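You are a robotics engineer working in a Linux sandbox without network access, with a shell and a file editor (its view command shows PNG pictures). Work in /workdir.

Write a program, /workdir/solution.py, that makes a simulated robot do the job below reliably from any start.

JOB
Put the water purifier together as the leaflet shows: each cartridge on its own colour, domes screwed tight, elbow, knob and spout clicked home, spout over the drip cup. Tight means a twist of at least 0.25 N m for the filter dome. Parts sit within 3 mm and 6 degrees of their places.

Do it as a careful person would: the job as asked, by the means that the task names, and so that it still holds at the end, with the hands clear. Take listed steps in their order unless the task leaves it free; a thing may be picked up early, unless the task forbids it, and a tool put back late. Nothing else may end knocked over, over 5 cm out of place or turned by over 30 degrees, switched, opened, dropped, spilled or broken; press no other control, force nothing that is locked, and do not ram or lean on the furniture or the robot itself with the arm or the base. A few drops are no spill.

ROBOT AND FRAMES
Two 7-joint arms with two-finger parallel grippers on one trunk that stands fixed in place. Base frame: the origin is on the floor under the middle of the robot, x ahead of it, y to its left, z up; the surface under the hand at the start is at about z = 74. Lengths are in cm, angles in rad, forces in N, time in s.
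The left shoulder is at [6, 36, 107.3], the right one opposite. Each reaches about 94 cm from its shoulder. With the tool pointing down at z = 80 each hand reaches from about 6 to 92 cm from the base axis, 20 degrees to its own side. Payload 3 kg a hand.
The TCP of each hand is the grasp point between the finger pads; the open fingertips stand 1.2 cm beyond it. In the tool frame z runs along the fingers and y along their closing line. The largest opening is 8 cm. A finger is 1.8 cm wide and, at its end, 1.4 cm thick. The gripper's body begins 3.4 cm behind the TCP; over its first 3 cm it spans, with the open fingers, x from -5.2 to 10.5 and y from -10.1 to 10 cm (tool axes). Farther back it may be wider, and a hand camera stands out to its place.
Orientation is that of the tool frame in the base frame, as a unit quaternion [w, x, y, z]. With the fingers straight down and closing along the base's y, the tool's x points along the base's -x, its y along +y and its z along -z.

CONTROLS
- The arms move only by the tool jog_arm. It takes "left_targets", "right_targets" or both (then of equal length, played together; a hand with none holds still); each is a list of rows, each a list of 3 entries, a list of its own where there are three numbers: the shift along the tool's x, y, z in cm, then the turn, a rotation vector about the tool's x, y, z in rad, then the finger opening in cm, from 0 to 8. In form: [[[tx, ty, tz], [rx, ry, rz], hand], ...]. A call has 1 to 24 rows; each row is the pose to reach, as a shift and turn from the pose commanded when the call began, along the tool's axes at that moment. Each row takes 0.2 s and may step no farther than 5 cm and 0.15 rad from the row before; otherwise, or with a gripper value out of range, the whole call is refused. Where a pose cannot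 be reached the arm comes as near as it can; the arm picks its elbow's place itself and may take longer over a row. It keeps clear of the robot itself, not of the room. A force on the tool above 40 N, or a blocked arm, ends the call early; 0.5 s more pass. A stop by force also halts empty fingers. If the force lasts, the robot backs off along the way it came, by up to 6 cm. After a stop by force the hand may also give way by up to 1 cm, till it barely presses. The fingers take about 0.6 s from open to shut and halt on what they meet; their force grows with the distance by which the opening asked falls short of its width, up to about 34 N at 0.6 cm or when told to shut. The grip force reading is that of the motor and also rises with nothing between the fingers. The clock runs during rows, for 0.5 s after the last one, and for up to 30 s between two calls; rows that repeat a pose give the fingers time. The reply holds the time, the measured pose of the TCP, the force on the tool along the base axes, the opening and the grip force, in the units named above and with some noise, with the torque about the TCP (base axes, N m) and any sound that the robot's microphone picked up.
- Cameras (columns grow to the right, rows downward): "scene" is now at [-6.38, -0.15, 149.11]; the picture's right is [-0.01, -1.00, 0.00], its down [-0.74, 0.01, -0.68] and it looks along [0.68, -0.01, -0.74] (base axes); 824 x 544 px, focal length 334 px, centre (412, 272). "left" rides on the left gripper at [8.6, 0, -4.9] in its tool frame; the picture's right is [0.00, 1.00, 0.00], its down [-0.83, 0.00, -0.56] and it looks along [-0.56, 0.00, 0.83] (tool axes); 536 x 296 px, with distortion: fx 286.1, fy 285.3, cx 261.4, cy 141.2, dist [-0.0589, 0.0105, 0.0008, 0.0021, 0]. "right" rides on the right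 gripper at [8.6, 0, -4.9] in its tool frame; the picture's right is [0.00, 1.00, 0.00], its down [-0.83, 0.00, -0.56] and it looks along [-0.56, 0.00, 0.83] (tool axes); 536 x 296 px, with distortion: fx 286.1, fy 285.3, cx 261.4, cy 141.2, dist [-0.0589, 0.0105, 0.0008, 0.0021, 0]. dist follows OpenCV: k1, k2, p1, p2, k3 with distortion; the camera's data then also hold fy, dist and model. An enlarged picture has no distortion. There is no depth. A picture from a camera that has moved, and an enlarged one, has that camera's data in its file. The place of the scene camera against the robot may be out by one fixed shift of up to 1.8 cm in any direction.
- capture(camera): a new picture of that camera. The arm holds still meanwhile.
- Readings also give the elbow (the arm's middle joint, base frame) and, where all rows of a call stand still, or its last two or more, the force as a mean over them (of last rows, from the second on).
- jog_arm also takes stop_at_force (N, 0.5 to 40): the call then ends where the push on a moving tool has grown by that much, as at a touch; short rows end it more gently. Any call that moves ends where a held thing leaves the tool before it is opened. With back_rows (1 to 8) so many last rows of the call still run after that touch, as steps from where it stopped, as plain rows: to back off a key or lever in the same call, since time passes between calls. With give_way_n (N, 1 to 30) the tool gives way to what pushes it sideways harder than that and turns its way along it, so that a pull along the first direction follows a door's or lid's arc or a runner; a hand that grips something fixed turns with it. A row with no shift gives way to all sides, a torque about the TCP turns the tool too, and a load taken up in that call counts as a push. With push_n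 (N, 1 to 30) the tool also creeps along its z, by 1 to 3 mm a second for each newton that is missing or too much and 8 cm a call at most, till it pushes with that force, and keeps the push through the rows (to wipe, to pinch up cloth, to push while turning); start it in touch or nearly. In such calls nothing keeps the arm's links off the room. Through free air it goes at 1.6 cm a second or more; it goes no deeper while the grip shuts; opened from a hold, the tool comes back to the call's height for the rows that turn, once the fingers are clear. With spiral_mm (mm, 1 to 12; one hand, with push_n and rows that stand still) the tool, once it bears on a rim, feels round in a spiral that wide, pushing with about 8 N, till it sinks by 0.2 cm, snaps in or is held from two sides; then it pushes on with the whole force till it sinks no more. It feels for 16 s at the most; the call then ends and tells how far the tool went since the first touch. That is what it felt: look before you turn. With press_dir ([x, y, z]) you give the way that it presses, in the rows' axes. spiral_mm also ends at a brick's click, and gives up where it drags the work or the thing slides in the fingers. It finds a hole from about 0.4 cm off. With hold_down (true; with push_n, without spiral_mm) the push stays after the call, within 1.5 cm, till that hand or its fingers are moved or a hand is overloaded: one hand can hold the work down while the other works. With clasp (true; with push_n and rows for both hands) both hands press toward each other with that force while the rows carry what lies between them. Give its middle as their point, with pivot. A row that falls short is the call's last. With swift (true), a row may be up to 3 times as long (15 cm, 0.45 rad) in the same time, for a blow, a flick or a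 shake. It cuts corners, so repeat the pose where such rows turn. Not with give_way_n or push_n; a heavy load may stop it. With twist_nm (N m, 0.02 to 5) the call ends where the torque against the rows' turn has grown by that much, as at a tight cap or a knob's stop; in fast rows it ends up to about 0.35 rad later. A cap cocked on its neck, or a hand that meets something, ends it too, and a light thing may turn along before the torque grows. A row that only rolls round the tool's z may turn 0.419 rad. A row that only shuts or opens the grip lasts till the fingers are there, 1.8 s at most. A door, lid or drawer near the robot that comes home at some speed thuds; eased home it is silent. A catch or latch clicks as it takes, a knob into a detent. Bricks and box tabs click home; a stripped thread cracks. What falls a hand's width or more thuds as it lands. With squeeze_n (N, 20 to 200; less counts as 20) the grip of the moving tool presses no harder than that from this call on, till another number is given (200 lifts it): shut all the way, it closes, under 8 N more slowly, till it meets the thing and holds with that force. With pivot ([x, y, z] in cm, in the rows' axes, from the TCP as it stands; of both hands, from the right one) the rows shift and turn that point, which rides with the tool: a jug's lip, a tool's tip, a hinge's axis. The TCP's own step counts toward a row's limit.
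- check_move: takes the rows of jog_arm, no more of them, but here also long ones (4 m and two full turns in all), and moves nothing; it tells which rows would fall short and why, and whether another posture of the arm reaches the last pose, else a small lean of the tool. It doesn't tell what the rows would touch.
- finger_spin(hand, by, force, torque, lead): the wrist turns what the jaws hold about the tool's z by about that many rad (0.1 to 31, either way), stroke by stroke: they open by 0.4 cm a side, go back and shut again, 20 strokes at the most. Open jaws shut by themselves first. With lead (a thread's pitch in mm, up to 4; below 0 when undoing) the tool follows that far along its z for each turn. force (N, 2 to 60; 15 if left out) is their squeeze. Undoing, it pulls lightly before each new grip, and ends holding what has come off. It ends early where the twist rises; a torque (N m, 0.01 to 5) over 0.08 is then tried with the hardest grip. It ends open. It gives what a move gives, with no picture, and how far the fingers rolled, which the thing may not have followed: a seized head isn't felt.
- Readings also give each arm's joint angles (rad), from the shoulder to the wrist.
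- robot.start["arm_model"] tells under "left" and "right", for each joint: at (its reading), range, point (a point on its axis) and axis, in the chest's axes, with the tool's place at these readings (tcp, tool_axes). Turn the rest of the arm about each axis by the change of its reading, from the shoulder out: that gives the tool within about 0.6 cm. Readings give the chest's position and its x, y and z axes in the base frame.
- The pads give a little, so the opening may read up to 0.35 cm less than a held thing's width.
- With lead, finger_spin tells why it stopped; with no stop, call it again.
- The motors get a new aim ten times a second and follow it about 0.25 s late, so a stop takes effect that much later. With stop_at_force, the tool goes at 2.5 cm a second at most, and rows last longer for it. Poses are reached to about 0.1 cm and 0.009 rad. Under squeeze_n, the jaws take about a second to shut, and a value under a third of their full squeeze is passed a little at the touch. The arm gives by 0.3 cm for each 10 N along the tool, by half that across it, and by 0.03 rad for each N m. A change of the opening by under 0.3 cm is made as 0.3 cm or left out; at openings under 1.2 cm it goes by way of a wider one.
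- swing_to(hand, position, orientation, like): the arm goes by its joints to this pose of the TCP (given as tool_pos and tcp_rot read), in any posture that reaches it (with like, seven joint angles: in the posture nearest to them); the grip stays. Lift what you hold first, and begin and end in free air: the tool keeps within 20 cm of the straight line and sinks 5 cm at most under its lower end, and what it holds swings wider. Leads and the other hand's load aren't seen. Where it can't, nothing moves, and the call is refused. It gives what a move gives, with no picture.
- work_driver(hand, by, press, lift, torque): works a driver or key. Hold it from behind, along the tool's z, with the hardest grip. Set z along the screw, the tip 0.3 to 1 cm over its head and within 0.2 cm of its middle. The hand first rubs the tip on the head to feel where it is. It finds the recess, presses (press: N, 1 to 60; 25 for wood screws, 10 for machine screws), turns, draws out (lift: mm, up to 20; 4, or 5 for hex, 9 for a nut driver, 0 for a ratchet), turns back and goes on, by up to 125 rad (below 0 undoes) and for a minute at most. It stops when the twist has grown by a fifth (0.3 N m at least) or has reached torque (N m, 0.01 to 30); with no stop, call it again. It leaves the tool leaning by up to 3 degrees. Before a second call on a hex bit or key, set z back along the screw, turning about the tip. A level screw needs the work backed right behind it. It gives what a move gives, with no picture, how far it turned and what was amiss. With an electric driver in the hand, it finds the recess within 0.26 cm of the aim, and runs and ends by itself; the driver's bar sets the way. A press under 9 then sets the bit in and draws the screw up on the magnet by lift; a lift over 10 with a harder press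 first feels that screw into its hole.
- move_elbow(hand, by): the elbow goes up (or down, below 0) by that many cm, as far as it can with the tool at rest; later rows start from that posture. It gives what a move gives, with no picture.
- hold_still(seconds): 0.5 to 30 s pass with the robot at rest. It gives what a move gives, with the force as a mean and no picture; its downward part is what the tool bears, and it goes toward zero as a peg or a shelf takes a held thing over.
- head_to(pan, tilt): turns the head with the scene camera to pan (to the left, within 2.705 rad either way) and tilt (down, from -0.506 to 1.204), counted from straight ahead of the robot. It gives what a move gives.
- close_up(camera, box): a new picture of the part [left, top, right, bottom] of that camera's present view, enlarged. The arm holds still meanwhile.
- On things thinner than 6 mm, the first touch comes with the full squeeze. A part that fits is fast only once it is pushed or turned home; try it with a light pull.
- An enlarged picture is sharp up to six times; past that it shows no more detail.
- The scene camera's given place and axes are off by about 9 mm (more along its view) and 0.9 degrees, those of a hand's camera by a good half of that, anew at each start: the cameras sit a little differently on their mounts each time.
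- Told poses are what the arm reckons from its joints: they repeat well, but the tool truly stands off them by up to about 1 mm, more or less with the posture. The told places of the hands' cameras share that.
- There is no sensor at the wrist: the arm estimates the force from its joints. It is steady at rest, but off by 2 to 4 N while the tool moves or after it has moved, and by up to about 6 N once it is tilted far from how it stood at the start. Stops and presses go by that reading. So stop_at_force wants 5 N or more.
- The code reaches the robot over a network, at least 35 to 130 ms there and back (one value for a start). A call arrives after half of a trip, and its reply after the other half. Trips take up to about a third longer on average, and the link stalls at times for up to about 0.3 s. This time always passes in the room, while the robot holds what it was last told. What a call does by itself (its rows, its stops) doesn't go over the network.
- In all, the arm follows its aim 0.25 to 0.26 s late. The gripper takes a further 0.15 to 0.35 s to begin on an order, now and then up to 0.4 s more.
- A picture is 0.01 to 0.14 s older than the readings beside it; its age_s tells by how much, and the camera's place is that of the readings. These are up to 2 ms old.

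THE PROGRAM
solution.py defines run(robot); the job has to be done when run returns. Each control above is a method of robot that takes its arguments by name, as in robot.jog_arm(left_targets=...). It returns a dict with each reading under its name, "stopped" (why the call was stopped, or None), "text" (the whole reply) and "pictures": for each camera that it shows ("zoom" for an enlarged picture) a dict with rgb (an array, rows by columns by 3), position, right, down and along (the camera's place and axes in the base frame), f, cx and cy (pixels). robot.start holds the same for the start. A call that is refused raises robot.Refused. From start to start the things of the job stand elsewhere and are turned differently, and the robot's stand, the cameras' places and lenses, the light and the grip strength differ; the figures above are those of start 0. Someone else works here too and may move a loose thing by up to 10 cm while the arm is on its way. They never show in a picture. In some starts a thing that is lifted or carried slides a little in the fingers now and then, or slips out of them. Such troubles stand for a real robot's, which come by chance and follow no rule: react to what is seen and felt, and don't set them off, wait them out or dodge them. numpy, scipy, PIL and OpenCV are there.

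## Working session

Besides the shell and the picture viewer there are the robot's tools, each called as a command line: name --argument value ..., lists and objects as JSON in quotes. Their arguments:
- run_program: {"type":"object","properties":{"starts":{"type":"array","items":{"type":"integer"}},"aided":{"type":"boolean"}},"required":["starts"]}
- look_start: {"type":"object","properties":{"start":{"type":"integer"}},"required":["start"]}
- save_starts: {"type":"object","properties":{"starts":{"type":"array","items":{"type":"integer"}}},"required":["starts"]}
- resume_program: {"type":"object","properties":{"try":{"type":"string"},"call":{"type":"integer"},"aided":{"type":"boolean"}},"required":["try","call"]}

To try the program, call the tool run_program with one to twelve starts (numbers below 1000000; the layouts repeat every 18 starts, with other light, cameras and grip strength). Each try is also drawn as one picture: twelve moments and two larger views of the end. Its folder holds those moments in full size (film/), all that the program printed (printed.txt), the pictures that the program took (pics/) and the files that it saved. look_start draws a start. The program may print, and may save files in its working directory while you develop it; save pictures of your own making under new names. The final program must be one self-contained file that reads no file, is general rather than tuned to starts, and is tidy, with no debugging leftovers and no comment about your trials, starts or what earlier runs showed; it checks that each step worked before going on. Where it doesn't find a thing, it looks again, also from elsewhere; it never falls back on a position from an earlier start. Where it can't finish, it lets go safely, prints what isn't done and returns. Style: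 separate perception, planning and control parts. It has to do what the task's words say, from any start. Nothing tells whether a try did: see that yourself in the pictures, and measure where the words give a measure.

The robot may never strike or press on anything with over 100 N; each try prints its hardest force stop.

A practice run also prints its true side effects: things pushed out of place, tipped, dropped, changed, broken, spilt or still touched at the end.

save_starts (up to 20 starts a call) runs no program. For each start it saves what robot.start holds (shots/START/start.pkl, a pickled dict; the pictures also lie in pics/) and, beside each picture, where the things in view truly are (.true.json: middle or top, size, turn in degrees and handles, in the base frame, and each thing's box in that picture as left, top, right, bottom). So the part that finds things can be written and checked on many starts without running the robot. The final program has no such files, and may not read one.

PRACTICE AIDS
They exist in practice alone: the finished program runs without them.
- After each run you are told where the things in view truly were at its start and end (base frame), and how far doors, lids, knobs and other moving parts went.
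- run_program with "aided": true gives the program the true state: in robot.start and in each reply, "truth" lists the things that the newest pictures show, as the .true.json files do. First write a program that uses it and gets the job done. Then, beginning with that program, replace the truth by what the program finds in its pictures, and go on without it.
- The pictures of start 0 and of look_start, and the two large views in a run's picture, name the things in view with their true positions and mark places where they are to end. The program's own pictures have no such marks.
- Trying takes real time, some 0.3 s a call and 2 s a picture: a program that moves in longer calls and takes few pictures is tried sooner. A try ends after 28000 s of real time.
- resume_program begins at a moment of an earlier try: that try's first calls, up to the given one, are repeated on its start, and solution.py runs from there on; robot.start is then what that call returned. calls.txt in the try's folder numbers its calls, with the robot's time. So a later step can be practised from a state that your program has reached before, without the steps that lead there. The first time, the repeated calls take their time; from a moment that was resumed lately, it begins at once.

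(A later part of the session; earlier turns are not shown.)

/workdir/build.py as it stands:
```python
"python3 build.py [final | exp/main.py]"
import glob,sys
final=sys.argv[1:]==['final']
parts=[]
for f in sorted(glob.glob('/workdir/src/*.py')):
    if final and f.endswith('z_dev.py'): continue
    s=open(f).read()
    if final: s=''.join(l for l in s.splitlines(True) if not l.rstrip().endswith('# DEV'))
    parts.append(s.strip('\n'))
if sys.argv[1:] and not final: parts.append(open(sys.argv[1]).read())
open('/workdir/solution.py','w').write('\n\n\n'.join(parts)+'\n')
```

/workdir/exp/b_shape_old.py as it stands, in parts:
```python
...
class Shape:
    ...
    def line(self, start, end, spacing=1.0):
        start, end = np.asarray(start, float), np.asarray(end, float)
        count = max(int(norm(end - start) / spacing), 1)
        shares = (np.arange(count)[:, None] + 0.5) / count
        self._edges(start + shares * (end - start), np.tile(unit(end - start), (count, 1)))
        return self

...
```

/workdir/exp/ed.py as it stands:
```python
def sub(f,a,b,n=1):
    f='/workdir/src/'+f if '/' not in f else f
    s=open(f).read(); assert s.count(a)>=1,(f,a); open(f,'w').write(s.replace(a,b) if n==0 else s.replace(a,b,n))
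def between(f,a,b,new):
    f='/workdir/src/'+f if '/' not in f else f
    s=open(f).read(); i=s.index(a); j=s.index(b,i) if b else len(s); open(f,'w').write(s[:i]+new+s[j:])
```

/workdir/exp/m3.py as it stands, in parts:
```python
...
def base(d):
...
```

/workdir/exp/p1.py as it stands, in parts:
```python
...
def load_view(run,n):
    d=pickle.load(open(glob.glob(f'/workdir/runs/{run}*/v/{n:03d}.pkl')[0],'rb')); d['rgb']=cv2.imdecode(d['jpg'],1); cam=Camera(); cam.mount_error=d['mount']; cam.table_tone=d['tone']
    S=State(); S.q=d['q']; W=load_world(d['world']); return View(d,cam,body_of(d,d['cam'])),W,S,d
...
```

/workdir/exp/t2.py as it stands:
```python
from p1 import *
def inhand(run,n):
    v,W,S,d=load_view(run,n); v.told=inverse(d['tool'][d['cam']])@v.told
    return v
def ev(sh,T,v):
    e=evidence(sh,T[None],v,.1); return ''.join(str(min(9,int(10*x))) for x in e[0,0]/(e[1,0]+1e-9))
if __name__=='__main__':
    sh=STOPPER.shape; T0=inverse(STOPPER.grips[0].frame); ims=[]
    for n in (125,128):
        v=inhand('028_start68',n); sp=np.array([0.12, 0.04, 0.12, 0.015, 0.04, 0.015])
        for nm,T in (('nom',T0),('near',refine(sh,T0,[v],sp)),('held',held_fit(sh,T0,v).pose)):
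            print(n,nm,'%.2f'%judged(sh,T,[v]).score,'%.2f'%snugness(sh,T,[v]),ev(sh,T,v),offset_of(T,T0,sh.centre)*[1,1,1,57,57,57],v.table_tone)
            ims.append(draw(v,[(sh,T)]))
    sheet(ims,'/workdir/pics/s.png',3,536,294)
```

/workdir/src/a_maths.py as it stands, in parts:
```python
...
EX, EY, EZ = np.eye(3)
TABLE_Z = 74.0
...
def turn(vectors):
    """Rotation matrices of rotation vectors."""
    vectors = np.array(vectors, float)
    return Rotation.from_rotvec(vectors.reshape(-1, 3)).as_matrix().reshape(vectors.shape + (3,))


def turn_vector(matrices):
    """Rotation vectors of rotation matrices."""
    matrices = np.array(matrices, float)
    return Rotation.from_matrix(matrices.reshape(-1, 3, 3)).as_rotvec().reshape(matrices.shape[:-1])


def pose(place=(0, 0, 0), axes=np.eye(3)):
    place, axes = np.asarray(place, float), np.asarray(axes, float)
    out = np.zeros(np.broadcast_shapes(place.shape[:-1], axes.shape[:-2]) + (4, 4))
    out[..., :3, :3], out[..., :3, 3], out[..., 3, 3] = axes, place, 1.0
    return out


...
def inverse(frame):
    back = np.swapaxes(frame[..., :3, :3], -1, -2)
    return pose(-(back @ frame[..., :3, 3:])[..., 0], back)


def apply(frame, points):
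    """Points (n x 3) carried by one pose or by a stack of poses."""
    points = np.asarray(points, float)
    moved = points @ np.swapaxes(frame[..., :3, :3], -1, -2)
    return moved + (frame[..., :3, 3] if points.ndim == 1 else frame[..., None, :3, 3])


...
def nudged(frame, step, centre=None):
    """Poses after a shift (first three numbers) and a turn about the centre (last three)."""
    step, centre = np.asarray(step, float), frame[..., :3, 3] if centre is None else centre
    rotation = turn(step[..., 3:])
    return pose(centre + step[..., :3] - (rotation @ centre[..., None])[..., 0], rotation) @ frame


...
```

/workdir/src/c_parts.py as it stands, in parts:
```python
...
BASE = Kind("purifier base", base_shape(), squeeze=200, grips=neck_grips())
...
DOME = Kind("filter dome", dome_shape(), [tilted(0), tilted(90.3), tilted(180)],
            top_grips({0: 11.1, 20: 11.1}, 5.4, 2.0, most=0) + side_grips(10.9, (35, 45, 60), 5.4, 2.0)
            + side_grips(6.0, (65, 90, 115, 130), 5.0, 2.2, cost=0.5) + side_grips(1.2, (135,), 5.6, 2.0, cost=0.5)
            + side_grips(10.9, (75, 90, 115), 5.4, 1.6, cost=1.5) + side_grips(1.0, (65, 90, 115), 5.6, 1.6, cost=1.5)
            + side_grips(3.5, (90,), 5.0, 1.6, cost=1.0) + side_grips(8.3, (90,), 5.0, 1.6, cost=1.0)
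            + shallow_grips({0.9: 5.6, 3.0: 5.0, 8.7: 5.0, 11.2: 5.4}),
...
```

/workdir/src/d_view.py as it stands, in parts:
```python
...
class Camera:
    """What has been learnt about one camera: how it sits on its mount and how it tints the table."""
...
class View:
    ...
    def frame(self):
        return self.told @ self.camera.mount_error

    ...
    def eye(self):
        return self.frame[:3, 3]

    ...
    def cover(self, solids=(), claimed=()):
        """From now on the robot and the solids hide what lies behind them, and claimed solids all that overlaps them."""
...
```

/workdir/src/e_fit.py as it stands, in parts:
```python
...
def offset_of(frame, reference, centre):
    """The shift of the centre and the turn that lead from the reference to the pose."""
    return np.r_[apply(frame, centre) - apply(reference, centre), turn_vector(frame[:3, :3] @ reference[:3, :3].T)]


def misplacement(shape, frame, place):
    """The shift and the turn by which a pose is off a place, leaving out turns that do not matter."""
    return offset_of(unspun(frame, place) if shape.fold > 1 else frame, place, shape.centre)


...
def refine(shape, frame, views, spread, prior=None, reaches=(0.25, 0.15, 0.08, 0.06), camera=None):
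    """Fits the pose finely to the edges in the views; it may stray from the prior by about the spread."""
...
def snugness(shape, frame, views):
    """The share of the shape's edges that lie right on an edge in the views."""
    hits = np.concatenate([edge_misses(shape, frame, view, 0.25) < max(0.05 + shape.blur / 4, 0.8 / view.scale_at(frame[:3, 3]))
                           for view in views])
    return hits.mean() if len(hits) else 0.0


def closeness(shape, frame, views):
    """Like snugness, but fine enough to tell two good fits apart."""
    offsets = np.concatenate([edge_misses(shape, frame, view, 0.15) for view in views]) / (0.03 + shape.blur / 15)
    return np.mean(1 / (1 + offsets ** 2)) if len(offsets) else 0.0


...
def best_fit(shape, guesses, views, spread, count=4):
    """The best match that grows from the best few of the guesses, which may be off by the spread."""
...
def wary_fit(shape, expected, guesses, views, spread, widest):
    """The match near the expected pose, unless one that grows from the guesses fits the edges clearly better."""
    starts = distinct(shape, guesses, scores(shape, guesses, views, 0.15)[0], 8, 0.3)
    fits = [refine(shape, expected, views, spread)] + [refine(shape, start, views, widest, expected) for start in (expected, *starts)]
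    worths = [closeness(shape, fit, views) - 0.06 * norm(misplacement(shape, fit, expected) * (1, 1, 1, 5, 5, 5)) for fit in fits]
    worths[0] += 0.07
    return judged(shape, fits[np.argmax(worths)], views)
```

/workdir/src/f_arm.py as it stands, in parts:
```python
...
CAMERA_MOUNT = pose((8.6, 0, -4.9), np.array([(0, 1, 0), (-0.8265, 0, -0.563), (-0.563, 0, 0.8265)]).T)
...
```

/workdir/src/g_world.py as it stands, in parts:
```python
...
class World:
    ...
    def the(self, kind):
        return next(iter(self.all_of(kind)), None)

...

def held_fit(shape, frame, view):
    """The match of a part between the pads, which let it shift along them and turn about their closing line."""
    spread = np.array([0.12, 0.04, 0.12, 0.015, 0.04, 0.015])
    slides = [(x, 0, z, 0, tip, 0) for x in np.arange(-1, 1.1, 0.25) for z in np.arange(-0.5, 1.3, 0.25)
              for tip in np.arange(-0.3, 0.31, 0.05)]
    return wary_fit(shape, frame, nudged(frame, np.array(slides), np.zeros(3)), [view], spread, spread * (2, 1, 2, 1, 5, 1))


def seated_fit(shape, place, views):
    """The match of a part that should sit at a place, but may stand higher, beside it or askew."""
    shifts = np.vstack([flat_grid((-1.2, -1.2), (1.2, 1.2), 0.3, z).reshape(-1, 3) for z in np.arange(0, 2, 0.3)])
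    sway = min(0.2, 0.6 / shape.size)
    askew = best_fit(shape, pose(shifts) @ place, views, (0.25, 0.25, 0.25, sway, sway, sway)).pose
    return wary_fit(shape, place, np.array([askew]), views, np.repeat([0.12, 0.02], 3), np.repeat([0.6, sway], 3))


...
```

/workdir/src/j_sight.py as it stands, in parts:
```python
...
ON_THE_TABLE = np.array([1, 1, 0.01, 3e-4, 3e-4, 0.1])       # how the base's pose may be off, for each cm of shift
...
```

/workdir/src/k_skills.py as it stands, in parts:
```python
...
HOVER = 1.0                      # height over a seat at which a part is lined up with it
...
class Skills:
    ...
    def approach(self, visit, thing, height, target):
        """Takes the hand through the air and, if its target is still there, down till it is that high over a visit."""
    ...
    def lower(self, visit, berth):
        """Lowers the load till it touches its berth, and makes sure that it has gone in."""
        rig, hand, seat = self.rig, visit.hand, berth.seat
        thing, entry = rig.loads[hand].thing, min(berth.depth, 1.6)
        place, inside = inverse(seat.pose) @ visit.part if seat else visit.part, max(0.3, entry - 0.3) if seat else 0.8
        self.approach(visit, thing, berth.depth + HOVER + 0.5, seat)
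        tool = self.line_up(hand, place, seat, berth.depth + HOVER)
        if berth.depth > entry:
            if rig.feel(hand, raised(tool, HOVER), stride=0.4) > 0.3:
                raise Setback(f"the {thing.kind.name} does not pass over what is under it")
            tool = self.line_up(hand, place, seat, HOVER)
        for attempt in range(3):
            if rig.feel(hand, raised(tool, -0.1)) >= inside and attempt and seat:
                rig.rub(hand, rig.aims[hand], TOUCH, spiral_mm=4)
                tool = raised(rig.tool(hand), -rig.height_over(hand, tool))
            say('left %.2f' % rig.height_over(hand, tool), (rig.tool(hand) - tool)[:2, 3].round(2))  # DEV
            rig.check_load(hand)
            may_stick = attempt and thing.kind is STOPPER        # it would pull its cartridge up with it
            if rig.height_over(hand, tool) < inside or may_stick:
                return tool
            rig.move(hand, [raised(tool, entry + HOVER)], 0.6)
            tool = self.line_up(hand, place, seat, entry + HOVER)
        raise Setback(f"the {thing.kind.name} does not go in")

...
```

```bash
cd /workdir && ./exp/t <<'EOF'
from ed import *
s=open('/workdir/src/g_world.py').read()
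a=s.index('def held_fit('); b=s.index('def seated_fit(')
s=s[:a]+'''def slips(frame, reach):
    """The poses of a part between the pads, which let it shift along them and turn about their closing line."""
    shifts = np.arange(-reach, reach + 0.3, 0.25)
    steps = [(x, 0, z, 0, tip, 0) for x in shifts[:-1] for z in shifts[shifts > -0.6] for tip in np.linspace(-0.3, 0.3, 13)]
    return nudged(frame, np.array(steps), np.zeros(3))


def held_fit(shape, frame, view):
    """The match of a part in the fingers; only where it fits badly is it looked for far from its expected pose."""
    spread = np.array([0.12, 0.04, 0.12, 0.015, 0.04, 0.015])
    near = wary_fit(shape, frame, slips(frame, 1.0), [view], spread, spread * (2, 1, 2, 1, 5, 1))
    worth = closeness(shape, near.pose, [view])
    if worth > 0.5:
        return near
    far = best_fit(shape, slips(frame, min(2.5, shape.size / 2)), [view], np.repeat([0.2, 0.04], 3))
    return far if closeness(shape, far.pose, [view]) > worth + 0.15 else near


'''+s[b:]
open('/workdir/src/g_world.py','w').write(s)
EOF
for r in 040_start109 041_start109; do echo == $r; grep "calibrat\|mount" runs/$r/log.txt | head -14 | cut -c1-200; done; cat exp/cal_stats.py
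```

```text
== 040_start109
  35 calibrate #2 purifier base 0.29 sh0.96 sn0.77 e3063499 [52.75, -32.13, 75.9] tilt 0 
  44 calibrate #6 purifier base 0.68 sh0.96 sn0.83 e8989889 [51.73, -32.25, 77.05] tilt 0 
  51 calibrate #10 purifier base 0.52 sh1.00 sn0.83 e6677489 [52.42, -32.52, 77.07] tilt 0 
  71 calibrate #14 purifier base 0.36 sh1.00 sn0.83 e5134599 [52.35, -32.41, 77.17] tilt 1 
  73 calibrated #17 purifier base 0.52 sh0.35 sn0.91 e8788899 [52.34, -32.43, 77.1] tilt 0 
  74 mount [-0.172  0.151 -1.528 -0.004  0.006 -0.007] rms [0.011, 0.007, 0.012, 0.014, 0.026, 0.013, 0.014, 0.012, 0.016, 0.047, 0.022, 0.012]
  91 calibrate #18 purifier base 0.32 sh0.99 sn0.84 e3342399 [52.32, -32.65, 76.33] tilt 0 
  98 calibrate #22 purifier base 0.56 sh0.80 sn0.94 e8787789 [52.36, -32.42, 77.1] tilt 0 
 108 calibrate #26 purifier base 0.63 sh0.93 sn0.85 e8879789 [52.3, -32.46, 77.1] tilt 0 
 117 calibrate #30 purifier base 0.64 sh0.81 sn0.92 e8988989 [52.31, -32.44, 77.13] tilt 0 
 120 calibrated #33 purifier base 0.46 sh0.30 sn0.94 e7787799 [52.29, -32.43, 77.1] tilt 0 
 120 mount [-0.051 -0.057 -0.775 -0.01   0.002  0.   ] rms [0.009, 0.006, 0.013, 0.009, 0.007, 0.007, 0.013, 0.01, 0.017, 0.007, 0.019, 0.008]
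1681     jog_a r 15 {'twist_nm': 0.4} [58.79, -23.58, 88.35] F [0.0, 3.7, 1.6] w 5.24 M 0.25 stopped in row 8 (right hand): the torque grew by the amount asked; the commanded pose is now the measured 
2072     jog_a r 15 {'twist_nm': 0.4} [56.63, -33.51, 89.21] F [-0.3, -0.5, 2.1] w 5.26 M 0.32 stopped in row 10 (right hand): the torque grew by the amount asked; the commanded pose is now the measur
== 041_start109
  50 calibrate #2 purifier base 0.43 sh0.95 sn0.39 e6456399 [52.1, -32.17, 76.75] tilt 1 
  65 calibrate #6 purifier base 0.66 sh0.97 sn0.81 e8877989 [52.76, -33.12, 76.13] tilt 1 
  84 calibrate #10 purifier base 0.64 sh0.95 sn0.82 e9989779 [52.22, -32.4, 77.01] tilt 1 
  94 calibrate #14 purifier base 0.48 sh0.85 sn0.81 e4657889 [52.29, -32.47, 77.0] tilt 1 
  97 calibrated #17 purifier base 0.49 sh0.36 sn0.91 e7888889 [52.29, -32.48, 77.1] tilt 0 
  97 mount [ 0.139  0.136 -1.527 -0.005 -0.005  0.006] rms [0.389, 0.36, 0.451, 0.012, 0.01, 0.006, 0.008, 0.012, 0.02, 0.016, 0.01, 0.011]
 122 calibrate #18 purifier base 0.34 sh0.99 sn0.85 e2343499 [52.34, -32.65, 76.37] tilt 0 
 131 calibrate #22 purifier base 0.55 sh0.80 sn0.94 e9687789 [52.31, -32.42, 77.08] tilt 0 
 144 calibrate #26 purifier base 0.63 sh0.93 sn0.86 e8878789 [52.25, -32.49, 77.13] tilt 0 
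 153 calibrate #30 purifier base 0.66 sh0.81 sn0.90 e8888989 [52.3, -32.44, 77.11] tilt 0 
 157 calibrated #33 purifier base 0.46 sh0.30 sn0.93 e7787799 [52.29, -32.43, 77.1] tilt 0 
 157 mount [-0.015 -0.017 -0.793 -0.009  0.002  0.   ] rms [0.008, 0.008, 0.017, 0.019, 0.008, 0.01, 0.007, 0.026, 0.009, 0.008, 0.011, 0.011]
1941     jog_a r 16 {'twist_nm': 0.4} [58.69, -23.65, 89.17] F [2.6, 0.9, 1.9] w 5.26 M 0.3 stopped in row 12 (right hand): the torque grew by the amount asked; the commanded pose is now the measured 
2329     jog_a r 15 {'twist_nm': 0.4} [58.75, -23.56, 88.35] F [2.6, 3.5, 1.1] w 5.24 M 0.45 stopped in row 15 (right hand): the torque grew by the amount asked; the commanded pose is now the measured
import re,glob,sys,numpy as np,collections
for f in sorted(glob.glob('/workdir/runs/%s*/log.txt'%sys.argv[1])):
    hand='r'; Y=collections.defaultdict(list); S=collections.defaultdict(list); M=[]; cup=[]
    for l in open(f):
        m=re.match(r'\s*\d+\s+(jog_a|swing) (\w)',l)
        if m: hand=m[2]
        m=re.search(r'in hand #\d+ (.*?) \d.* \[(.*?)\] tilt',l)
        if m and any(k in m[1] for k in('cartr','stopper','knob','drip','dome')): Y[hand,m[1].split()[-1][:4]].append(eval(m[2])[1])
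        m=re.search(r'seat #\d+ purifier.* moved \[(.*?)\]',l)
        if m: S[hand].append(np.hypot(*eval(m[1])[:2]))
        m=re.search(r'seat #\d+ drip cup.* moved \[(.*?)\]',l)
        if m: cup.append('%.2f'%np.hypot(*eval(m[1])[:2])); want=1
        m=re.search(r' mount \[(.*?)\]',l)
        if m: M.append(float(m[1].split()[2]))
    print(f.split('/')[3],' '.join('%s%s%+.2f'%(h,k[:2],np.median(v)) for (h,k),v in sorted(Y.items())),'|',' '.join('%s%.2f'%(h,np.sqrt(np.mean(np.square(v)))) for h,v in sorted(S.items())),np.round(M,1),'cup',*cup)
```

```bash
cd /workdir && cat exp/p1.py | head -40; sed -n 1,60p src/d_view.py
```

```text
"offline planner test on the surveyed worlds"
from data import *
KINDS={k.name:k for k in KIT+[BASE,BOARD,BLOCK,LEAFLET]}
class State:
    def __init__(s): s.arms=ARMS; s.loads={h:None for h in HANDS}; s.busy_hand='right'; s.q={h:PARKED.copy() for h in HANDS}
    def posture(s,h): return s.q[h]
def world_of(n):
    d=pickle.load(open(f'/workdir/exp/world{n}.pkl','rb')); W=World(); W.doubt=0
    W.things=[Thing(KINDS[k],T) for k,T in d['things']]; W.table=d['table']; W.table_bounds=d['bounds']; W.walls=[Solid(*s) for s in d['walls']]; W.clutter=[Solid(*s) for s in d['clutter']]
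    return W
def lean(T): return int(np.degrees(np.arccos(np.clip(-T[2,2],-1,1))))
def test(n,stop=None,noise=0):
    W=world_of(n); W.paint={0:'white',1:'black',2:'orange'}; S=State(); P=Planner(W,S); TT=Tactics(W,P); out=[]; t0=time.time(); N=0
    rng=np.random.default_rng(noise)
    for t in W.parts:
        if noise: t.pose=nudged(t.pose,np.r_[rng.normal(size=2)*.08,0,0,0,rng.normal()*.01],t.centre)
    for i,k in enumerate(W.missing()): W.things.append(Thing(k,W.the(BASE).pose@pose((-12-8*i,-25.5,0))@k.rests[0]))
    for si,step in enumerate(TT.steps):
        s=step.kind.name[-5:]+':'; plain=True
        for k in range(16):
            goal=TT.goal_of(step); m=TT.next_move(step,goal)
            if m is None:
                t=[t for t in TT.loose() if t.kind is step.kind][0]; plain=False
                if stop and stop in t.kind.name: return W,P,TT,t,goal
                s+='FAIL(picks %d ends %d at %s tilt %d)'%(len(P.picks(t)),len(P.visits(t,goal.release[None],[g for g in t.kind.grips if g.final])[0]),t.centre.round(),180-lean(t.pose)); break
            if os.environ.get('V'): print('%.0f'%(time.time()-t0),step.kind.name,'|',m.thing.kind.name,m.thing.centre.round(),m.berth.rest[:3,3].round(),'%.0f'%m.cost,m.visit.grip is TIPS,flush=True)
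            t,pick,b=m.thing,m.visit,m.berth; N+=1; S.q[pick.hand]=pick.posture; S.busy_hand=pick.hand
            if t.kind is not step.kind: s+='[%s]'%t.kind.name[-5:]; plain=False
            if k==0: s+='%.0f'%m.cost
            if pick.grip is TIPS:
                s+='~%d'%lean(pick.tool); t.pose=blend(t.pose,b.rest,[.5 if t.kind is DOME else .9])[0]; plain=False; continue
            if t.kind is BASE: s+='HAUL%.1f'%norm(b.rest[:3,3]-t.pose[:3,3]); W.move(t,b.rest); continue
            s+='%s%d%s'%(pick.hand[0],lean(pick.tool),'' if b is goal else 'H' if b.seat else 'T')
            if pick.cost>6: s+='!%.0f'%pick.cost; plain=False
            if b is goal: break
            t.pose=b.rest
        else: s+='LOOP'; plain=False; t=[t for t in TT.loose() if t.kind is step.kind][0]
        t.pose=goal.rest; t.home=step
        if not plain or k>2: out.append(s)
    print(n,'%.0fs %d moves'%(time.time()-t0,N),' '.join(out),flush=True)
# ======================================================================================
# Perception: pictures
# ======================================================================================

DEPTH_STEP = 4          # pixels to a cell of a view's depth map
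DECK_TONE = (0.72, -0.58, 0.13)
EDGE_WAYS = 8           # directions that edges are sorted into


def tones_of(rgb):
    """Brightness, warmth and greenness of colours; light and exposure only shift them."""
    red, green, blue = np.moveaxis(np.log(np.asarray(rgb, np.float32) + 6), -1, 0)
    return np.stack([(red + green + blue) / 3, red - blue, green - 0.7 * red - 0.3 * blue], -1)


class Camera:
    """What has been learnt about one camera: how it sits on its mount and how it tints the table."""

    def __init__(self, shift=0.5, tilt=0.01):
        self.mount_error, self.mount_spread = np.eye(4), np.repeat([shift, tilt], 3)
        self.table_tone = None


class View:
    """One picture, with its camera's pose and the robot's body as it stood then."""

    def __init__(self, picture, camera, body=()):
        self.camera = camera
        self.rgb = np.asarray(picture["rgb"])
        self.height, self.width = self.rgb.shape[:2]
        self.f, self.middle = picture["f"], np.array([picture["cx"], picture["cy"]]) - 0.5
        axes = np.column_stack([picture["right"], picture["down"], picture["along"]])
        self.told = pose(picture["position"], turn(turn_vector(axes)))
        smooth = cv2.GaussianBlur(self.rgb.astype(np.float32), (0, 0), 0.9)
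        self.contrast = np.log(smooth + 0.25 * smooth.mean() + 4)
        self.tones = tones_of(smooth)
        self.depth = np.full((self.height // DEPTH_STEP + 1, self.width // DEPTH_STEP + 1), np.inf, np.float32)
        self.edge_maps, self.layers = {}, {}
        self.table_tone = self.gauged_tone()
        self.body_depth = self.depth.copy()
        self.body_depth, self.layers = self.cover(body).depth.copy(), {}

    def gauged_tone(self):
        """The tone that the table has at this picture's exposure."""
        tones, known = self.tones[::6, ::6].reshape(-1, 3), self.camera.table_tone
        if known is None:
            return None
        for offset, least in (((0, 0, 0), 0.03), (DECK_TONE, 0.05)):
            alike = np.all(np.abs(tones - known - offset)[:, 1:] < (0.16, 0.03), 1)
            if alike.mean() > least:
                return np.float32([np.median(tones[alike, 0]) - offset[0], *known[1:]])
        return np.float32([tones[:, 0].mean() - 0.2, *known[1:]])

    def learn_table_tone(self, points):
        """Takes the commonest tone at the points for the table's."""
        tones, seen = self.tones_at(points)
        tones = tones[seen][spread_over(600, seen.sum())]
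        alike = np.all(np.abs(tones[:, None] - tones) < (0.4, 0.12, 0.025), -1)
        self.table_tone = self.camera.table_tone = np.median(tones[alike[alike.sum(1).argmax()]], 0)
```

```bash
cd /workdir && grep -n "def load_view" -A14 exp/p1.py; cat > exp/cal2.py <<'EOF'
from p1 import *
import re
def calsets(run):
    L=open(f'/workdir/runs/{run}/log.txt').read(); wide=[int(x) for x in re.findall(r' calibrate #(\d+)',L)]; ends=[int(x) for x in re.findall(r' calibrated #(\d+)',L)][:2]; first=wide[0]
    for e in ends:
        d=pickle.load(open(f'/workdir/runs/{run}/v/{e:03d}.pkl','rb')); hand=d['cam']
        W=load_view(run,e+1)[1]; base=W.the(BASE); k=e+1
        while (dd:=pickle.load(open(f'/workdir/runs/{run}/v/{k:03d}.pkl','rb')))['cam']!=hand: k+=1
        cam=Camera(); cam.mount_error=dd['mount']; cam.table_tone=dd['tone']; V=[]
        for n in range(first,e+1):
            v=load_view(run,n)[0]; v.camera=cam; v.n=n; v.wide=n in wide; v.cover([]); V.append(v)
        first=e+1
        yield hand,cam,base.pose,V
def tcp_shift(cam,old):
    "shift of where a point at the TCP is seen to be, tool axes"
    p=apply(inverse(CAMERA_MOUNT@old),np.array([0,0,2.])); return apply(CAMERA_MOUNT@cam.mount_error,p)-(0,0,2)
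if __name__=='__main__':
  for run in sorted(x.split('/')[-1] for x in glob.glob('/workdir/runs/'+sys.argv[1])):
    for i,(hand,cam,B,V) in enumerate(calsets(run)):
        C=[v for v in V if not v.wide]; old=cam.mount_error; sp=ON_THE_TABLE*(3 if i==0 else .04)
        cl=lambda B:''.join(str(min(9,int(10*closeness(BASE.shape,B,[v])))) for v in C)
        s='%s %s %s %.3f'%(run,hand[0],cl(B),closeness(BASE.shape,B,C)); prior=pose((*B[:2,3],TABLE_Z),turn(turn_vector(B[:3,:3])[2]*EZ))
        B2=refine(BASE.shape,B,C,sp,prior,(.25,.2,.15,.12,.1,.08,.08,.06,.06),cam)
        print(s,'>',cl(B2),'%.3f'%closeness(BASE.shape,B2,C),tcp_shift(cam,old).round(2),(B2-B)[:2,3].round(2),offset_of(cam.mount_error,np.eye(4),np.zeros(3)).round(3),flush=True)
EOF
cd exp && python3 cal2.py '04[01]_start1[01]*'
```

```text
46:def load_view(run,n):
47-    d=pickle.load(open(glob.glob(f'/workdir/runs/{run}*/v/{n:03d}.pkl')[0],'rb')); d['rgb']=cv2.imdecode(d['jpg'],1); cam=Camera(); cam.mount_error=d['mount']; cam.table_tone=d['tone']
48-    S=State(); S.q=d['q']; W=load_world(d['world']); return View(d,cam,body_of(d,d['cam'])),W,S,d
49-def end(run,name='end.pkl'):
50-    W=load_world(pickle.load(open(glob.glob(f'/workdir/runs/{run}*/{name}')[0],'rb'))); W.paint={0:'white',1:'black',2:'orange'}; S=State(); P=Planner(W,S); TT=Tactics(W,P)
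51-    for t in W.things: t.home=None if t.home is None else TT.steps[t.home]
52-    return W,P,TT
53-def nm(t): return '%s%s'%(t.kind.name[-5:],t.centre[:2].round().astype(int).tolist())
54-def trace():
55-    depth=[0]
56-    for cls,name in ((Tactics,'clearing'),(Tactics,'aside'),(Planner,'transfer'),(Planner,'strokes')):
57-        def wrap(f,name=name):
58-            def g(self,part,*a,**k):
59-                t0=time.time(); print('  '*depth[0]+name,nm(part),getattr(a[0],'__name__','') if a else ''); depth[0]+=1; r=f(self,part,*a,**k); depth[0]-=1
60-                print('  '*depth[0]+'->',(len(r) if isinstance(r,list) else r and (nm(r.thing),round(r.cost,1))),'%.0fs'%(time.time()-t0)); return r
040_start109 r 898867877467 0.756 > 898867877467 0.756 [ 0.   -0.01  0.  ] [0. 0.] [-0.188  0.145 -1.53  -0.005  0.006 -0.008]
040_start109 l 888899877878 0.859 > 888899878878 0.859 [ 0. -0.  0.] [ 0. -0.] [-0.052 -0.059 -0.775 -0.01   0.002  0.   ]
040_start113 r 788888988887 0.831 > 788888988887 0.831 [-0. -0.  0.] [ 0. -0.] [-0.1   -0.233 -0.031  0.016 -0.001 -0.004]
040_start113 l 887889988787 0.830 > 887889988787 0.830 [-0. -0. -0.] [0. 0.] [-0.277  0.388  1.123  0.012 -0.006  0.004]
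040_start114 r 899888988898 0.861 > 899888988898 0.862 [-0. -0.  0.] [0. 0.] [-0.241 -0.25  -0.506 -0.    -0.019  0.009]
040_start114 l 778877888777 0.785 > 778877888777 0.785 [ 0. -0.  0.] [0. 0.] [-0.231 -0.948  0.505 -0.001 -0.001  0.004]
040_start115 r 899888898888 0.884 > 899888898888 0.885 [-0.  0.  0.] [0. 0.] [-0.992  0.08  -1.531 -0.004 -0.003  0.   ]
040_start115 l 899898888879 0.865 > 899898888879 0.866 [-0. -0.  0.] [0. 0.] [ 0.264 -0.217 -0.47   0.001  0.001  0.002]
041_start109 r 898789886887 0.838 > 898789886887 0.839 [-0. -0.  0.] [0. 0.] [ 0.137  0.136 -1.526 -0.005 -0.005  0.005]
041_start109 l 887798868888 0.834 > 887798868888 0.834 [-0. -0.  0.] [0. 0.] [-0.017 -0.017 -0.793 -0.009  0.002  0.   ]
```

```bash
cd /workdir && ./exp/t <<'EOF'
from cal2 import *
h,cam,B,V=next(calsets('040_start109')); h2,cam2,B2,V2=next(calsets('041_start109'))
C=[v for v in V if not v.wide]; Wd=[v for v in V if v.wide]; old=cam.mount_error
cl=lambda B,C:''.join(str(min(9,int(10*closeness(BASE.shape,B,[v])))) for v in C)
print(cl(B,C),cl(B,Wd))
for v in Wd: print((v.eye-B[:3,3]).round(0),v.frame[:3,2].round(2),v.frame[:3,0].round(2))
for v in V2[::4]: print('41',(v.eye-B[:3,3]).round(0),v.frame[:3,2].round(2),v.frame[:3,0].round(2))
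cam.mount_error=cam2.mount_error; print(cl(B2,C),cl(B2,Wd),closeness(BASE.shape,B2,C),tcp_shift(cam,old).round(2))
prior=pose((*B[:2,3],TABLE_Z),turn(turn_vector(B[:3,:3])[2]*EZ))
B3=refine(BASE.shape,B2,C,ON_THE_TABLE*3,prior,(.12,.08,.06),cam)
print(cl(B3,C),cl(B3,Wd),closeness(BASE.shape,B3,C),tcp_shift(cam,old).round(2),offset_of(cam.mount_error,np.eye(4),np.zeros(3)).round(3))
EOF
```

```text
898867877467 3533
[-18.  -5.  30.] [ 0.49  0.29 -0.82] [-0.51  0.86 -0.  ]
[14. -5. 27.] [-0.49  0.27 -0.83] [-0.49 -0.87  0.  ]
[13. 26. 24.] [-0.4  -0.71 -0.58] [ 0.87 -0.49 -0.  ]
[-14.  26.  24.] [ 0.42 -0.7  -0.58] [ 0.86  0.51 -0.  ]
41 [-18.  -5.  30.] [ 0.49  0.28 -0.82] [-0.5   0.87  0.  ]
41 [-1. 19. 27.] [-0.01 -0.56 -0.83] [ 1.   -0.01 -0.  ]
41 [13. -5. 27.] [-0.49  0.29 -0.82] [-0.51 -0.86 -0.  ]
41 [ -1. -25.  24.] [ 0.01  0.81 -0.58] [-1.    0.01 -0.01]
788855456677 4533 0.6919466911187274 [0.01 0.14 0.  ]
898867877467 3533 0.7563491086059199 [0. 0. 0.] [-0.168  0.15  -1.528 -0.004  0.006 -0.007]
```

```bash
cd /workdir && ./exp/t <<'EOF'
from ed import *
sub('k_skills.py','self.approach(visit, thing, berth.depth + HOVER + 0.5, seat)','self.approach(visit, thing, berth.depth + HOVER + (0.5 if seat else 1.5), seat)')
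EOF
python3 build.py && ./exp/t <<'EOF'
from t2 import *
sh=DOME.shape
for run,n,g in [('041_start134',230,0),('041_start134',233,0),('041_start134',215,0),('037_start86',188,0),('040_start109',264,0),('041_start109',265,6)]:
    T=inverse(DOME.grips[g].frame); v=inhand(run,n); t=time.time(); m=held_fit(sh,T,v)
    print(n,g,'%.2f %.2f %.2f'%(m.score,closeness(sh,m.pose,[v]),snugness(sh,m.pose,[v])),(misplacement(sh,m.pose,T)*[1,1,1,57,57,57]).round(2),'%.1fs'%(time.time()-t))
EOF
for r in 041_start109 041_start138 041_start135; do echo == $r; grep  "SETBACK\|PLAN" runs/$r/log.txt | grep -B1 -A1 SETBACK | cut -c1-130; done
```

```text
230 0 0.34 0.72 0.83 [ 0.17 -0.19  2.04  1.94  0.64  0.  ] 0.4s
233 0 0.32 0.68 0.84 [ 0.12  0.05  2.13 -0.43  0.46 -0.  ] 0.3s
215 0 0.56 0.72 0.78 [ 0.03 -0.   -0.02 -0.03  0.09 -0.  ] 0.2s
188 0 0.40 0.63 0.71 [-0.12  0.14  0.81 -0.88 -0.28 -0.  ] 0.3s
264 0 0.08 0.36 0.54 [ 0.02 -0.01 -0.04  0.26 -0.5   0.  ] 0.4s
265 6 0.47 0.63 0.77 [-1.25 -0.03  1.02 -0.   -1.21  0.  ] 0.5s
== 041_start109
 620 PLAN sealing ring | sealing ring 6.4 left grip 3 lean 2 carry ([49.9, 7.6, 74.0], None) clock 257.8
 662 SETBACK the left hand did not get where it should (stopped in row 9 (left hand): the held thing left the tool; the commanded 
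 703 PLAN sealing ring | sealing ring 1.9 right grip 0 lean 0 carry goal clock 296.8
 795 PLAN white cartridge | white cartridge 0.9 right grip 0 lean 1 carry goal clock 334.3
 814 SETBACK the right hand did not get where it should (stopped in row 5 (right hand): the held thing left the tool; the commande
 874 PLAN white cartridge | white cartridge 8.4 left grip 4 lean 44 carry ([41.4, 5.5, 74.0], None) clock 371.4
--
3954 PLAN hose elbow | hose elbow 17.0 left grip 78 lean 0 carry ([39.0, 0.5, 75.0], None) clock 1439.2
3971 SETBACK the hose elbow has moved
4045 PLAN hose elbow | hose elbow 11.2 left grip 29 lean 25 carry ([57.1, -2.9, 76.2], 'block') clock 1487.8
--
4466 PLAN spout | spout 8.4 left grip 2 lean 44 carry ([57.0, -2.9, 76.2], 'block') clock 1682.5
4491 SETBACK the left hand did not get where it should (stopped in row 4 (left hand): the held thing left the tool; the commanded 
4597 PLAN spout | spout 10.8 left grip 2 lean 44 carry ([57.0, -2.9, 76.2], 'block') clock 1753.4
4713 PLAN spout | spout 2.7 right grip 0 lean 0 carry goal clock 1814.2
4730 SETBACK the right hand did not get where it should (stopped in row 7 (right hand): the held thing left the tool; the commande
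4799 PLAN spout | spout 8.3 left grip 1 lean 54 carry ([62.3, -7.2, 76.2], 'block') clock 1859.8
== 041_start138
 611 PLAN white cartridge | white cartridge 1.1 right grip 0 lean 1 carry goal clock 242.5
 630 SETBACK the right hand did not get where it should (stopped in row 5 (right hand): the held thing left the tool; the commande
 691 PLAN white cartridge | white cartridge 0.9 left grip 0 lean 0 carry goal clock 278.6
--
3483 PLAN hose elbow | hose elbow 16.9 left grip 18 lean 20 carry ([61.9, 38.9, 75.0], None) clock 1296.3
3528 SETBACK the left hand did not get where it should (stopped in row 12 (left hand): the held thing left the tool; the commanded
3605 PLAN hose elbow | hose elbow 10.3 left grip 10 lean 25 carry ([65.6, 20.7, 76.2], 'block') clock 1356.5
== 041_start135
2024 PLAN filter dome | filter dome 7.5 right grip 8 lean 31 carry ([46.5, 23.4, 74.0], None) clock 788.7
2041 SETBACK the filter dome has moved
2132 PLAN filter dome | filter dome 11.9 right grip 12 lean 1 carry ([45.9, 18.9, 76.8], None) clock 842.8
```

run_program --starts '[139,140,141,142,143,144]' --aided true

```text
start 139: the program ran to its end; ended at 1602 s after 1068 calls; force stops 0; side effects: none; picture: runs/042_start139/film.png
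truly, at the start (base frame, cm): purifier base middle [50.2, -34.9, 77.1], turned -105.0 degrees; sealing ring middle [36.5, -16.5, 75.7], turned -105.0 degrees; sediment cartridge middle [39.7, 0.2, 78.2], turned 90.0 degrees; cartridge stopper middle [32.4, -53.5, 75.3], turned -52.0 degrees; sealing ring middle [34.6, -23.8, 75.7], turned -105.0 degrees; carbon cartridge middle [60.7, -2.1, 78.2], turned 3.0 degrees; cartridge stopper middle [24.6, -38.3, 75.3], turned 180.0 degrees; sealing ring middle [32.7, -31.0, 75.7], turned -105.0 degrees; mineral cartridge middle [40.1, 8.2, 78.2], turned 1.0 degrees; cartridge stopper middle [38.6, -65.1, 75.3], turned 109.0 degrees; drip cup middle [44.1, -69.5, 74.9], turned 75.0 degrees; filter dome middle [70.3, -61.0, 76.7], turned -160.0 degrees; filter dome middle [40.8, -53.3, 76.7], turned -127.0 degrees; filter dome middle [57.4, -58.6, 80.2], turned -99.0 degrees; hose elbow middle [49.4, -13.6, 75.0], turned -63.0 degrees; curved spout middle [48.7, 5.0, 75.3], turned -108.0 degrees
truly, at the end (base frame, cm): purifier base middle [50.2, -35.0, 77.1], turned -105.0 degrees; sediment cartridge middle [57.1, -26.5, 82.8], turned 24.0 degrees; carbon cartridge middle [54.5, -36.1, 82.8], turned -66.0 degrees; mineral cartridge middle [52.1, -45.9, 82.8], turned -102.0 degrees; drip cup middle [44.1, -37.5, 77.7], turned -171.0 degrees; drip grid middle [44.1, -37.5, 79.1], turned -88.0 degrees; filter dome middle [54.6, -36.1, 83.5], turned 126.0 degrees; filter dome middle [52.1, -45.8, 83.5], turned 100.0 degrees; filter dome middle [57.1, -26.5, 83.5], turned -93.0 degrees; hose elbow middle [48.3, -21.7, 79.3], turned -105.0 degrees; curved spout middle [43.0, -41.8, 83.2], turned -105.0 degrees; tap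 knob middle [46.3, -29.3, 78.2], turned 63.0 degrees
Setback: the fingers missed the sealing ring.
Setback: the right arm cannot come down from where it is.
The purifier is put together.
4106 s, cpu 221, 459 MB pics 357

start 140: the program ran to its end; ended at 2632 s after 1106 calls; force stops 0; side effects: wp dome2 on the floor; picture: runs/042_start140/film.png
truly, at the start (base frame, cm): purifier base middle [60.3, -23.7, 77.1], turned -92.0 degrees; sealing ring middle [41.6, -8.2, 75.7], turned -99.0 degrees; sediment cartridge middle [46.9, 4.9, 78.2], turned -107.0 degrees; cartridge stopper middle [44.8, -30.8, 75.2], turned 77.0 degrees; sealing ring middle [40.4, -15.6, 75.7], turned -99.0 degrees; carbon cartridge middle [58.1, -1.2, 78.2], turned -8.0 degrees; cartridge stopper middle [32.6, -16.6, 75.3], turned -4.0 degrees; sealing ring middle [39.2, -23.0, 75.7], turned -99.0 degrees; mineral cartridge middle [49.1, 11.6, 78.2], turned 112.0 degrees; cartridge stopper middle [63.0, -44.4, 75.3], turned -166.0 degrees; drip cup middle [29.1, -54.6, 74.9], turned -14.0 degrees; drip grid middle [36.0, -55.2, 75.1], turned -99.0 degrees; filter dome middle [44.0, -52.7, 76.7], turned -31.0 degrees; filter dome middle [54.7, -55.3, 76.7], turned -161.0 degrees; filter dome middle [71.7, -51.7, 76.7], turned 125.0 degrees; hose elbow middle [56.0, 8.2, 75.0], turned -36.0 degrees
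truly, at the end (base frame, cm): purifier base middle [60.2, -23.7, 77.1], turned -92.0 degrees; sealing ring middle [65.3, -13.9, 77.0], turned -120.0 degrees; sediment cartridge middle [65.1, -13.9, 82.8], turned -114.0 degrees; cartridge stopper middle [64.4, -33.8, 87.4], turned 139.0 degrees; sealing ring middle [64.9, -23.9, 77.0], turned -160.0 degrees; carbon cartridge middle [64.7, -23.9, 82.8], turned -30.0 degrees; sealing ring middle [64.3, -33.9, 77.0], turned -159.0 degrees; mineral cartridge middle [64.4, -33.8, 82.8], turned 21.0 degrees; cartridge stopper middle [65.2, -13.9, 87.4], turned -158.0 degrees; drip cup middle [29.1, -54.6, 74.9], turned -14.0 degrees; drip grid middle [36.0, -55.2, 75.1], turned -99.0 degrees; filter dome middle [64.8, -23.9, 83.5], turned -39.0 degrees; filter dome middle [65.2, -13.9, 83.5], turned 154.0 degrees; filter dome middle [-36.7, 88.5, 2.8], turned -144.0 degrees; hose elbow middle [56.0, 8.2, 75.0], turned -36.0 degrees; curved spout middle [72.6, 5.3, 76.4], turned -18.0 degrees
Setback: the right hand did not get where it should (stopped in row 8 (right hand): the held thing left the tool; the commanded pose is now the measured one).
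Setback: no filter dome can be seen.
Setback: no filter dome can be seen.
Setback: no filter dome can be seen.
Setback: no filter dome can be seen.
Setback: no filter dome can be seen.
Setback: no filter dome can be seen.
Setback: no filter dome can be seen.
Setback: no filter dome can be seen.
Not fitted: filter dome, knob, hose elbow, drip cup, drip grid, spout.
5989 s, cpu 1343, 543 MB pics 387

start 141: the program ran to its end; ended at 696 s after 483 calls; force stops 0; side effects: none; picture: runs/042_start141/film.png
truly, at the start (base frame, cm): purifier base middle [57.7, -25.3, 77.1], turned -97.0 degrees; sealing ring middle [38.2, -10.3, 75.7], turned -94.0 degrees; sediment cartridge middle [33.7, 0.0, 78.2], turned -7.0 degrees; sealing ring middle [37.7, -17.7, 75.7], turned -94.0 degrees; carbon cartridge middle [42.8, 3.5, 78.2], turned 79.0 degrees; cartridge stopper middle [42.2, -42.6, 75.2], turned 45.0 degrees; sealing ring middle [37.2, -25.2, 75.7], turned -94.0 degrees; mineral cartridge middle [47.6, 11.7, 78.2], turned -60.0 degrees; cartridge stopper middle [61.2, -48.7, 75.3], turned 155.0 degrees; drip cup middle [46.9, -51.9, 74.9], turned -88.0 degrees; drip grid middle [36.1, -59.4, 75.1], turned -92.0 degrees; filter dome middle [53.6, -61.6, 76.7], turned 90.0 degrees; filter dome middle [52.3, -44.9, 80.2], turned -95.0 degrees; filter dome middle [70.6, -56.2, 76.7], turned -98.0 degrees; hose elbow middle [75.2, 5.1, 75.0], turned -146.0 degrees; curved spout middle [64.7, 9.0, 75.6], turned -44.0 degrees
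truly, at the end (base frame, cm): purifier base middle [57.6, -25.3, 77.1], turned -96.0 degrees; sealing ring middle [63.3, -15.9, 77.0], turned -143.0 degrees; sediment cartridge middle [63.3, -15.9, 82.8], turned -64.0 degrees; cartridge stopper middle [28.3, -56.0, 75.3], turned 148.0 degrees; sealing ring middle [62.1, -25.9, 77.0], turned -144.0 degrees; carbon cartridge middle [62.2, -25.9, 82.8], turned 75.0 degrees; cartridge stopper middle [42.2, -42.6, 75.2], turned 45.0 degrees; sealing ring middle [61.1, -35.7, 77.0], turned -115.0 degrees; mineral cartridge middle [57.8, -25.1, 78.6], turned -168.0 degrees; drip cup middle [46.9, -51.9, 74.9], turned -88.0 degrees; drip grid middle [36.1, -59.4, 75.1], turned -92.0 degrees; filter dome middle [53.6, -61.6, 76.7], turned 90.0 degrees; filter dome middle [52.3, -44.9, 80.2], turned -95.0 degrees; filter dome middle [70.6, -56.2, 76.7], turned -98.0 degrees; hose elbow middle [75.2, 5.1, 75.0], turned -146.0 degrees; curved spout middle [64.7, 9.0, 75.6], turned -44.0 degrees
Setback: the right hand was stopped on its way: stopped in row 12 (right hand): the held thing left the tool; the commanded pose is now the measured one.
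Setback: no orange cartridge can be taken to its place.
Setback: no orange cartridge can be taken to its place.
Setback: no orange cartridge can be taken to its place.
Setback: no orange cartridge can be taken to its place.
Setback: no orange cartridge can be taken to its place.
Setback: the orange cartridge is not where it was.
Setback: no orange cartridge can be taken to its place.
Not fitted: orange cartridge, stopper, stopper, stopper, filter dome, filter dome, filter dome, knob, hose elbow, drip cup, drip grid, spout.
1383 s, cpu 131, 396 MB pics 179

start 142: the program ran to its end; ended at 1551 s after 999 calls; force stops 0; side effects: none; picture: runs/042_start142/film.png
truly, at the start (base frame, cm): purifier base middle [65.0, -16.1, 77.1], turned -88.0 degrees; sealing ring middle [47.9, -3.7, 75.7], turned -87.0 degrees; sediment cartridge middle [47.3, 5.0, 78.2], turned -24.0 degrees; cartridge stopper middle [44.1, -31.0, 75.3], turned -57.0 degrees; sealing ring middle [48.4, -11.2, 75.7], turned -87.0 degrees; carbon cartridge middle [80.8, -13.2, 78.2], turned 76.0 degrees; cartridge stopper middle [62.1, -51.6, 75.3], turned 148.0 degrees; sealing ring middle [48.8, -18.7, 75.7], turned -87.0 degrees; mineral cartridge middle [46.0, 11.5, 78.2], turned -12.0 degrees; cartridge stopper middle [81.2, -25.9, 75.3], turned -152.0 degrees; drip cup middle [47.1, -51.0, 74.9], turned -128.0 degrees; drip grid middle [69.8, -51.9, 75.1], turned -160.0 degrees; filter dome middle [64.4, -37.3, 76.7], turned 89.0 degrees; filter dome middle [76.4, -39.9, 76.7], turned -11.0 degrees; filter dome middle [89.8, -42.1, 76.7], turned -119.0 degrees; hose elbow middle [63.3, 1.4, 75.0], turned 28.0 degrees
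truly, at the end (base frame, cm): purifier base middle [65.1, -16.1, 77.1], turned -88.0 degrees; sealing ring middle [70.0, -26.0, 77.0], turned -126.0 degrees; sediment cartridge middle [69.3, -6.0, 82.8], turned -80.0 degrees; sealing ring middle [69.3, -6.0, 77.0], turned -35.0 degrees; carbon cartridge middle [69.6, -15.9, 82.8], turned 90.0 degrees; mineral cartridge middle [69.9, -25.8, 82.8], turned -84.0 degrees; cartridge stopper middle [69.6, -15.9, 87.4], turned -138.0 degrees; drip cup middle [59.9, -20.2, 77.7], turned -23.0 degrees; drip grid middle [60.0, -20.2, 79.1], turned -58.0 degrees; filter dome middle [69.3, -5.9, 83.5], turned -36.0 degrees; filter dome middle [69.7, -15.9, 83.5], turned -132.0 degrees; filter dome middle [70.0, -25.9, 83.5], turned 148.0 degrees; hose elbow middle [59.5, -3.9, 79.3], turned -88.0 degrees; curved spout middle [60.2, -24.7, 83.2], turned -89.0 degrees; tap knob middle [59.7, -11.7, 78.2], turned -17.0 degrees
The purifier is put together.
3853 s, cpu 238, 446 MB pics 349

start 143: the program ran to its end; ended at 2022 s after 1258 calls; force stops 0; side effects: none; picture: runs/042_start143/film.png
truly, at the start (base frame, cm): purifier base middle [68.5, -20.9, 77.1], turned -93.0 degrees; sealing ring middle [50.9, -8.0, 75.7], turned -92.0 degrees; sediment cartridge middle [52.9, 2.3, 78.2], turned -173.0 degrees; cartridge stopper middle [43.3, -33.2, 75.3], turned 175.0 degrees; sealing ring middle [50.6, -15.5, 75.7], turned -92.0 degrees; carbon cartridge middle [86.3, 10.3, 78.2], turned -29.0 degrees; cartridge stopper middle [44.3, -8.2, 75.3], turned 26.0 degrees; sealing ring middle [50.3, -23.0, 75.7], turned -92.0 degrees; mineral cartridge middle [45.1, 2.9, 78.2], turned -42.0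 degrees; cartridge stopper middle [40.7, -38.3, 75.3], turned 122.0 degrees; drip cup middle [59.9, -42.6, 74.9], turned 138.0 degrees; drip grid middle [45.5, -55.6, 75.1], turned 149.0 degrees; filter dome middle [77.8, -55.6, 76.7], turned -38.0 degrees; filter dome middle [71.8, -43.6, 76.7], turned 87.0 degrees; filter dome middle [68.8, -53.6, 76.7], turned -54.0 degrees; hose elbow middle [52.7, 9.7, 75.0], turned 103.0 degrees
truly, at the end (base frame, cm): purifier base middle [68.6, -21.0, 77.1], turned -94.0 degrees; sealing ring middle [73.2, -21.3, 77.0], turned -115.0 degrees; sediment cartridge middle [73.8, -11.3, 82.8], turned 156.0 degrees; sealing ring middle [72.5, -31.2, 77.0], turned -156.0 degrees; carbon cartridge middle [73.1, -21.3, 82.8], turned -143.0 degrees; cartridge stopper middle [73.8, -11.3, 87.4], turned 114.0 degrees; sealing ring middle [73.8, -11.3, 77.0], turned -97.0 degrees; mineral cartridge middle [72.4, -31.3, 82.8], turned -112.0 degrees; drip cup middle [63.1, -24.6, 77.7], turned 90.0 degrees; drip grid middle [63.1, -24.7, 79.1], turned -109.0 degrees; filter dome middle [72.5, -31.3, 83.5], turned 146.0 degrees; filter dome middle [73.9, -11.3, 83.5], turned 164.0 degrees; filter dome middle [73.2, -21.3, 83.5], turned 90.0 degrees; hose elbow middle [64.2, -8.3, 79.3], turned -93.0 degrees; curved spout middle [62.9, -29.1, 83.2], turned -94.0 degrees; tap knob middle [63.7, -16.1, 78.2], turned -106.0 degrees
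Setback: the right hand did not get where it should (stopped in row 8 (right hand): the held thing left the tool; the commanded pose is now the measured one).
Setback: no sealing ring can be seen.
Setback: no sealing ring can be seen.
Setback: the sealing ring does not come along.
Setback: no sealing ring can be taken to its place.
Setback: the right hand did not get where it should (stopped in row 5 (right hand): the held thing left the tool; the commanded pose is now the measured one).
The purifier is put together.
4779 s, cpu 312, 397 MB pics 425

start 144: the program ran to its end; ended at 1652 s after 1039 calls; force stops 0; side effects: none; picture: runs/042_start144/film.png
truly, at the start (base frame, cm): purifier base middle [73.1, -6.0, 77.1], turned -80.0 degrees; sealing ring middle [49.5, -4.1, 75.7], turned -77.0 degrees; sediment cartridge middle [46.7, 11.9, 78.2], turned -172.0 degrees; cartridge stopper middle [60.4, -24.0, 75.2], turned 4.0 degrees; sealing ring middle [51.1, -11.4, 75.7], turned -77.0 degrees; carbon cartridge middle [72.1, 24.7, 78.2], turned 114.0 degrees; cartridge stopper middle [55.1, -41.7, 75.9], turned -144.0 degrees; sealing ring middle [52.8, -18.7, 75.7], turned -77.0 degrees; mineral cartridge middle [52.5, 19.2, 78.2], turned 111.0 degrees; drip grid middle [69.6, -38.9, 75.1], turned 124.0 degrees; filter dome middle [65.7, -29.5, 80.2], turned -81.0 degrees; filter dome middle [74.9, -26.2, 80.2], turned -86.0 degrees; filter dome middle [92.5, -29.8, 76.7], turned -101.0 degrees; hose elbow middle [63.4, 11.4, 75.0], turned 76.0 degrees; curved spout middle [60.4, 23.1, 75.3], turned -78.0 degrees; tap knob middle [69.7, -46.2, 75.0], turned -31.0 degrees
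truly, at the end (base frame, cm): purifier base middle [73.3, -6.0, 77.1], turned -81.0 degrees; sediment cartridge middle [76.1, 4.5, 82.8], turned 137.0 degrees; carbon cartridge middle [77.7, -5.3, 82.8], turned 144.0 degrees; mineral cartridge middle [79.3, -15.2, 82.8], turned 58.0 degrees; drip cup middle [68.7, -10.9, 77.7], turned 17.0 degrees; drip grid middle [68.7, -10.9, 79.1], turned 175.0 degrees; filter dome middle [76.2, 4.6, 83.5], turned -35.0 degrees; filter dome middle [77.8, -5.3, 83.5], turned -80.0 degrees; filter dome middle [79.4, -15.2, 83.5], turned 166.0 degrees; hose elbow middle [66.1, 5.3, 79.3], turned -81.0 degrees; curved spout middle [69.5, -15.3, 83.2], turned -80.0 degrees; tap knob middle [67.4, -2.5, 78.2], turned 61.0 degrees
Setback: the stopper has moved.
The purifier is put together.
4025 s, cpu 245, 412 MB pics 363
```

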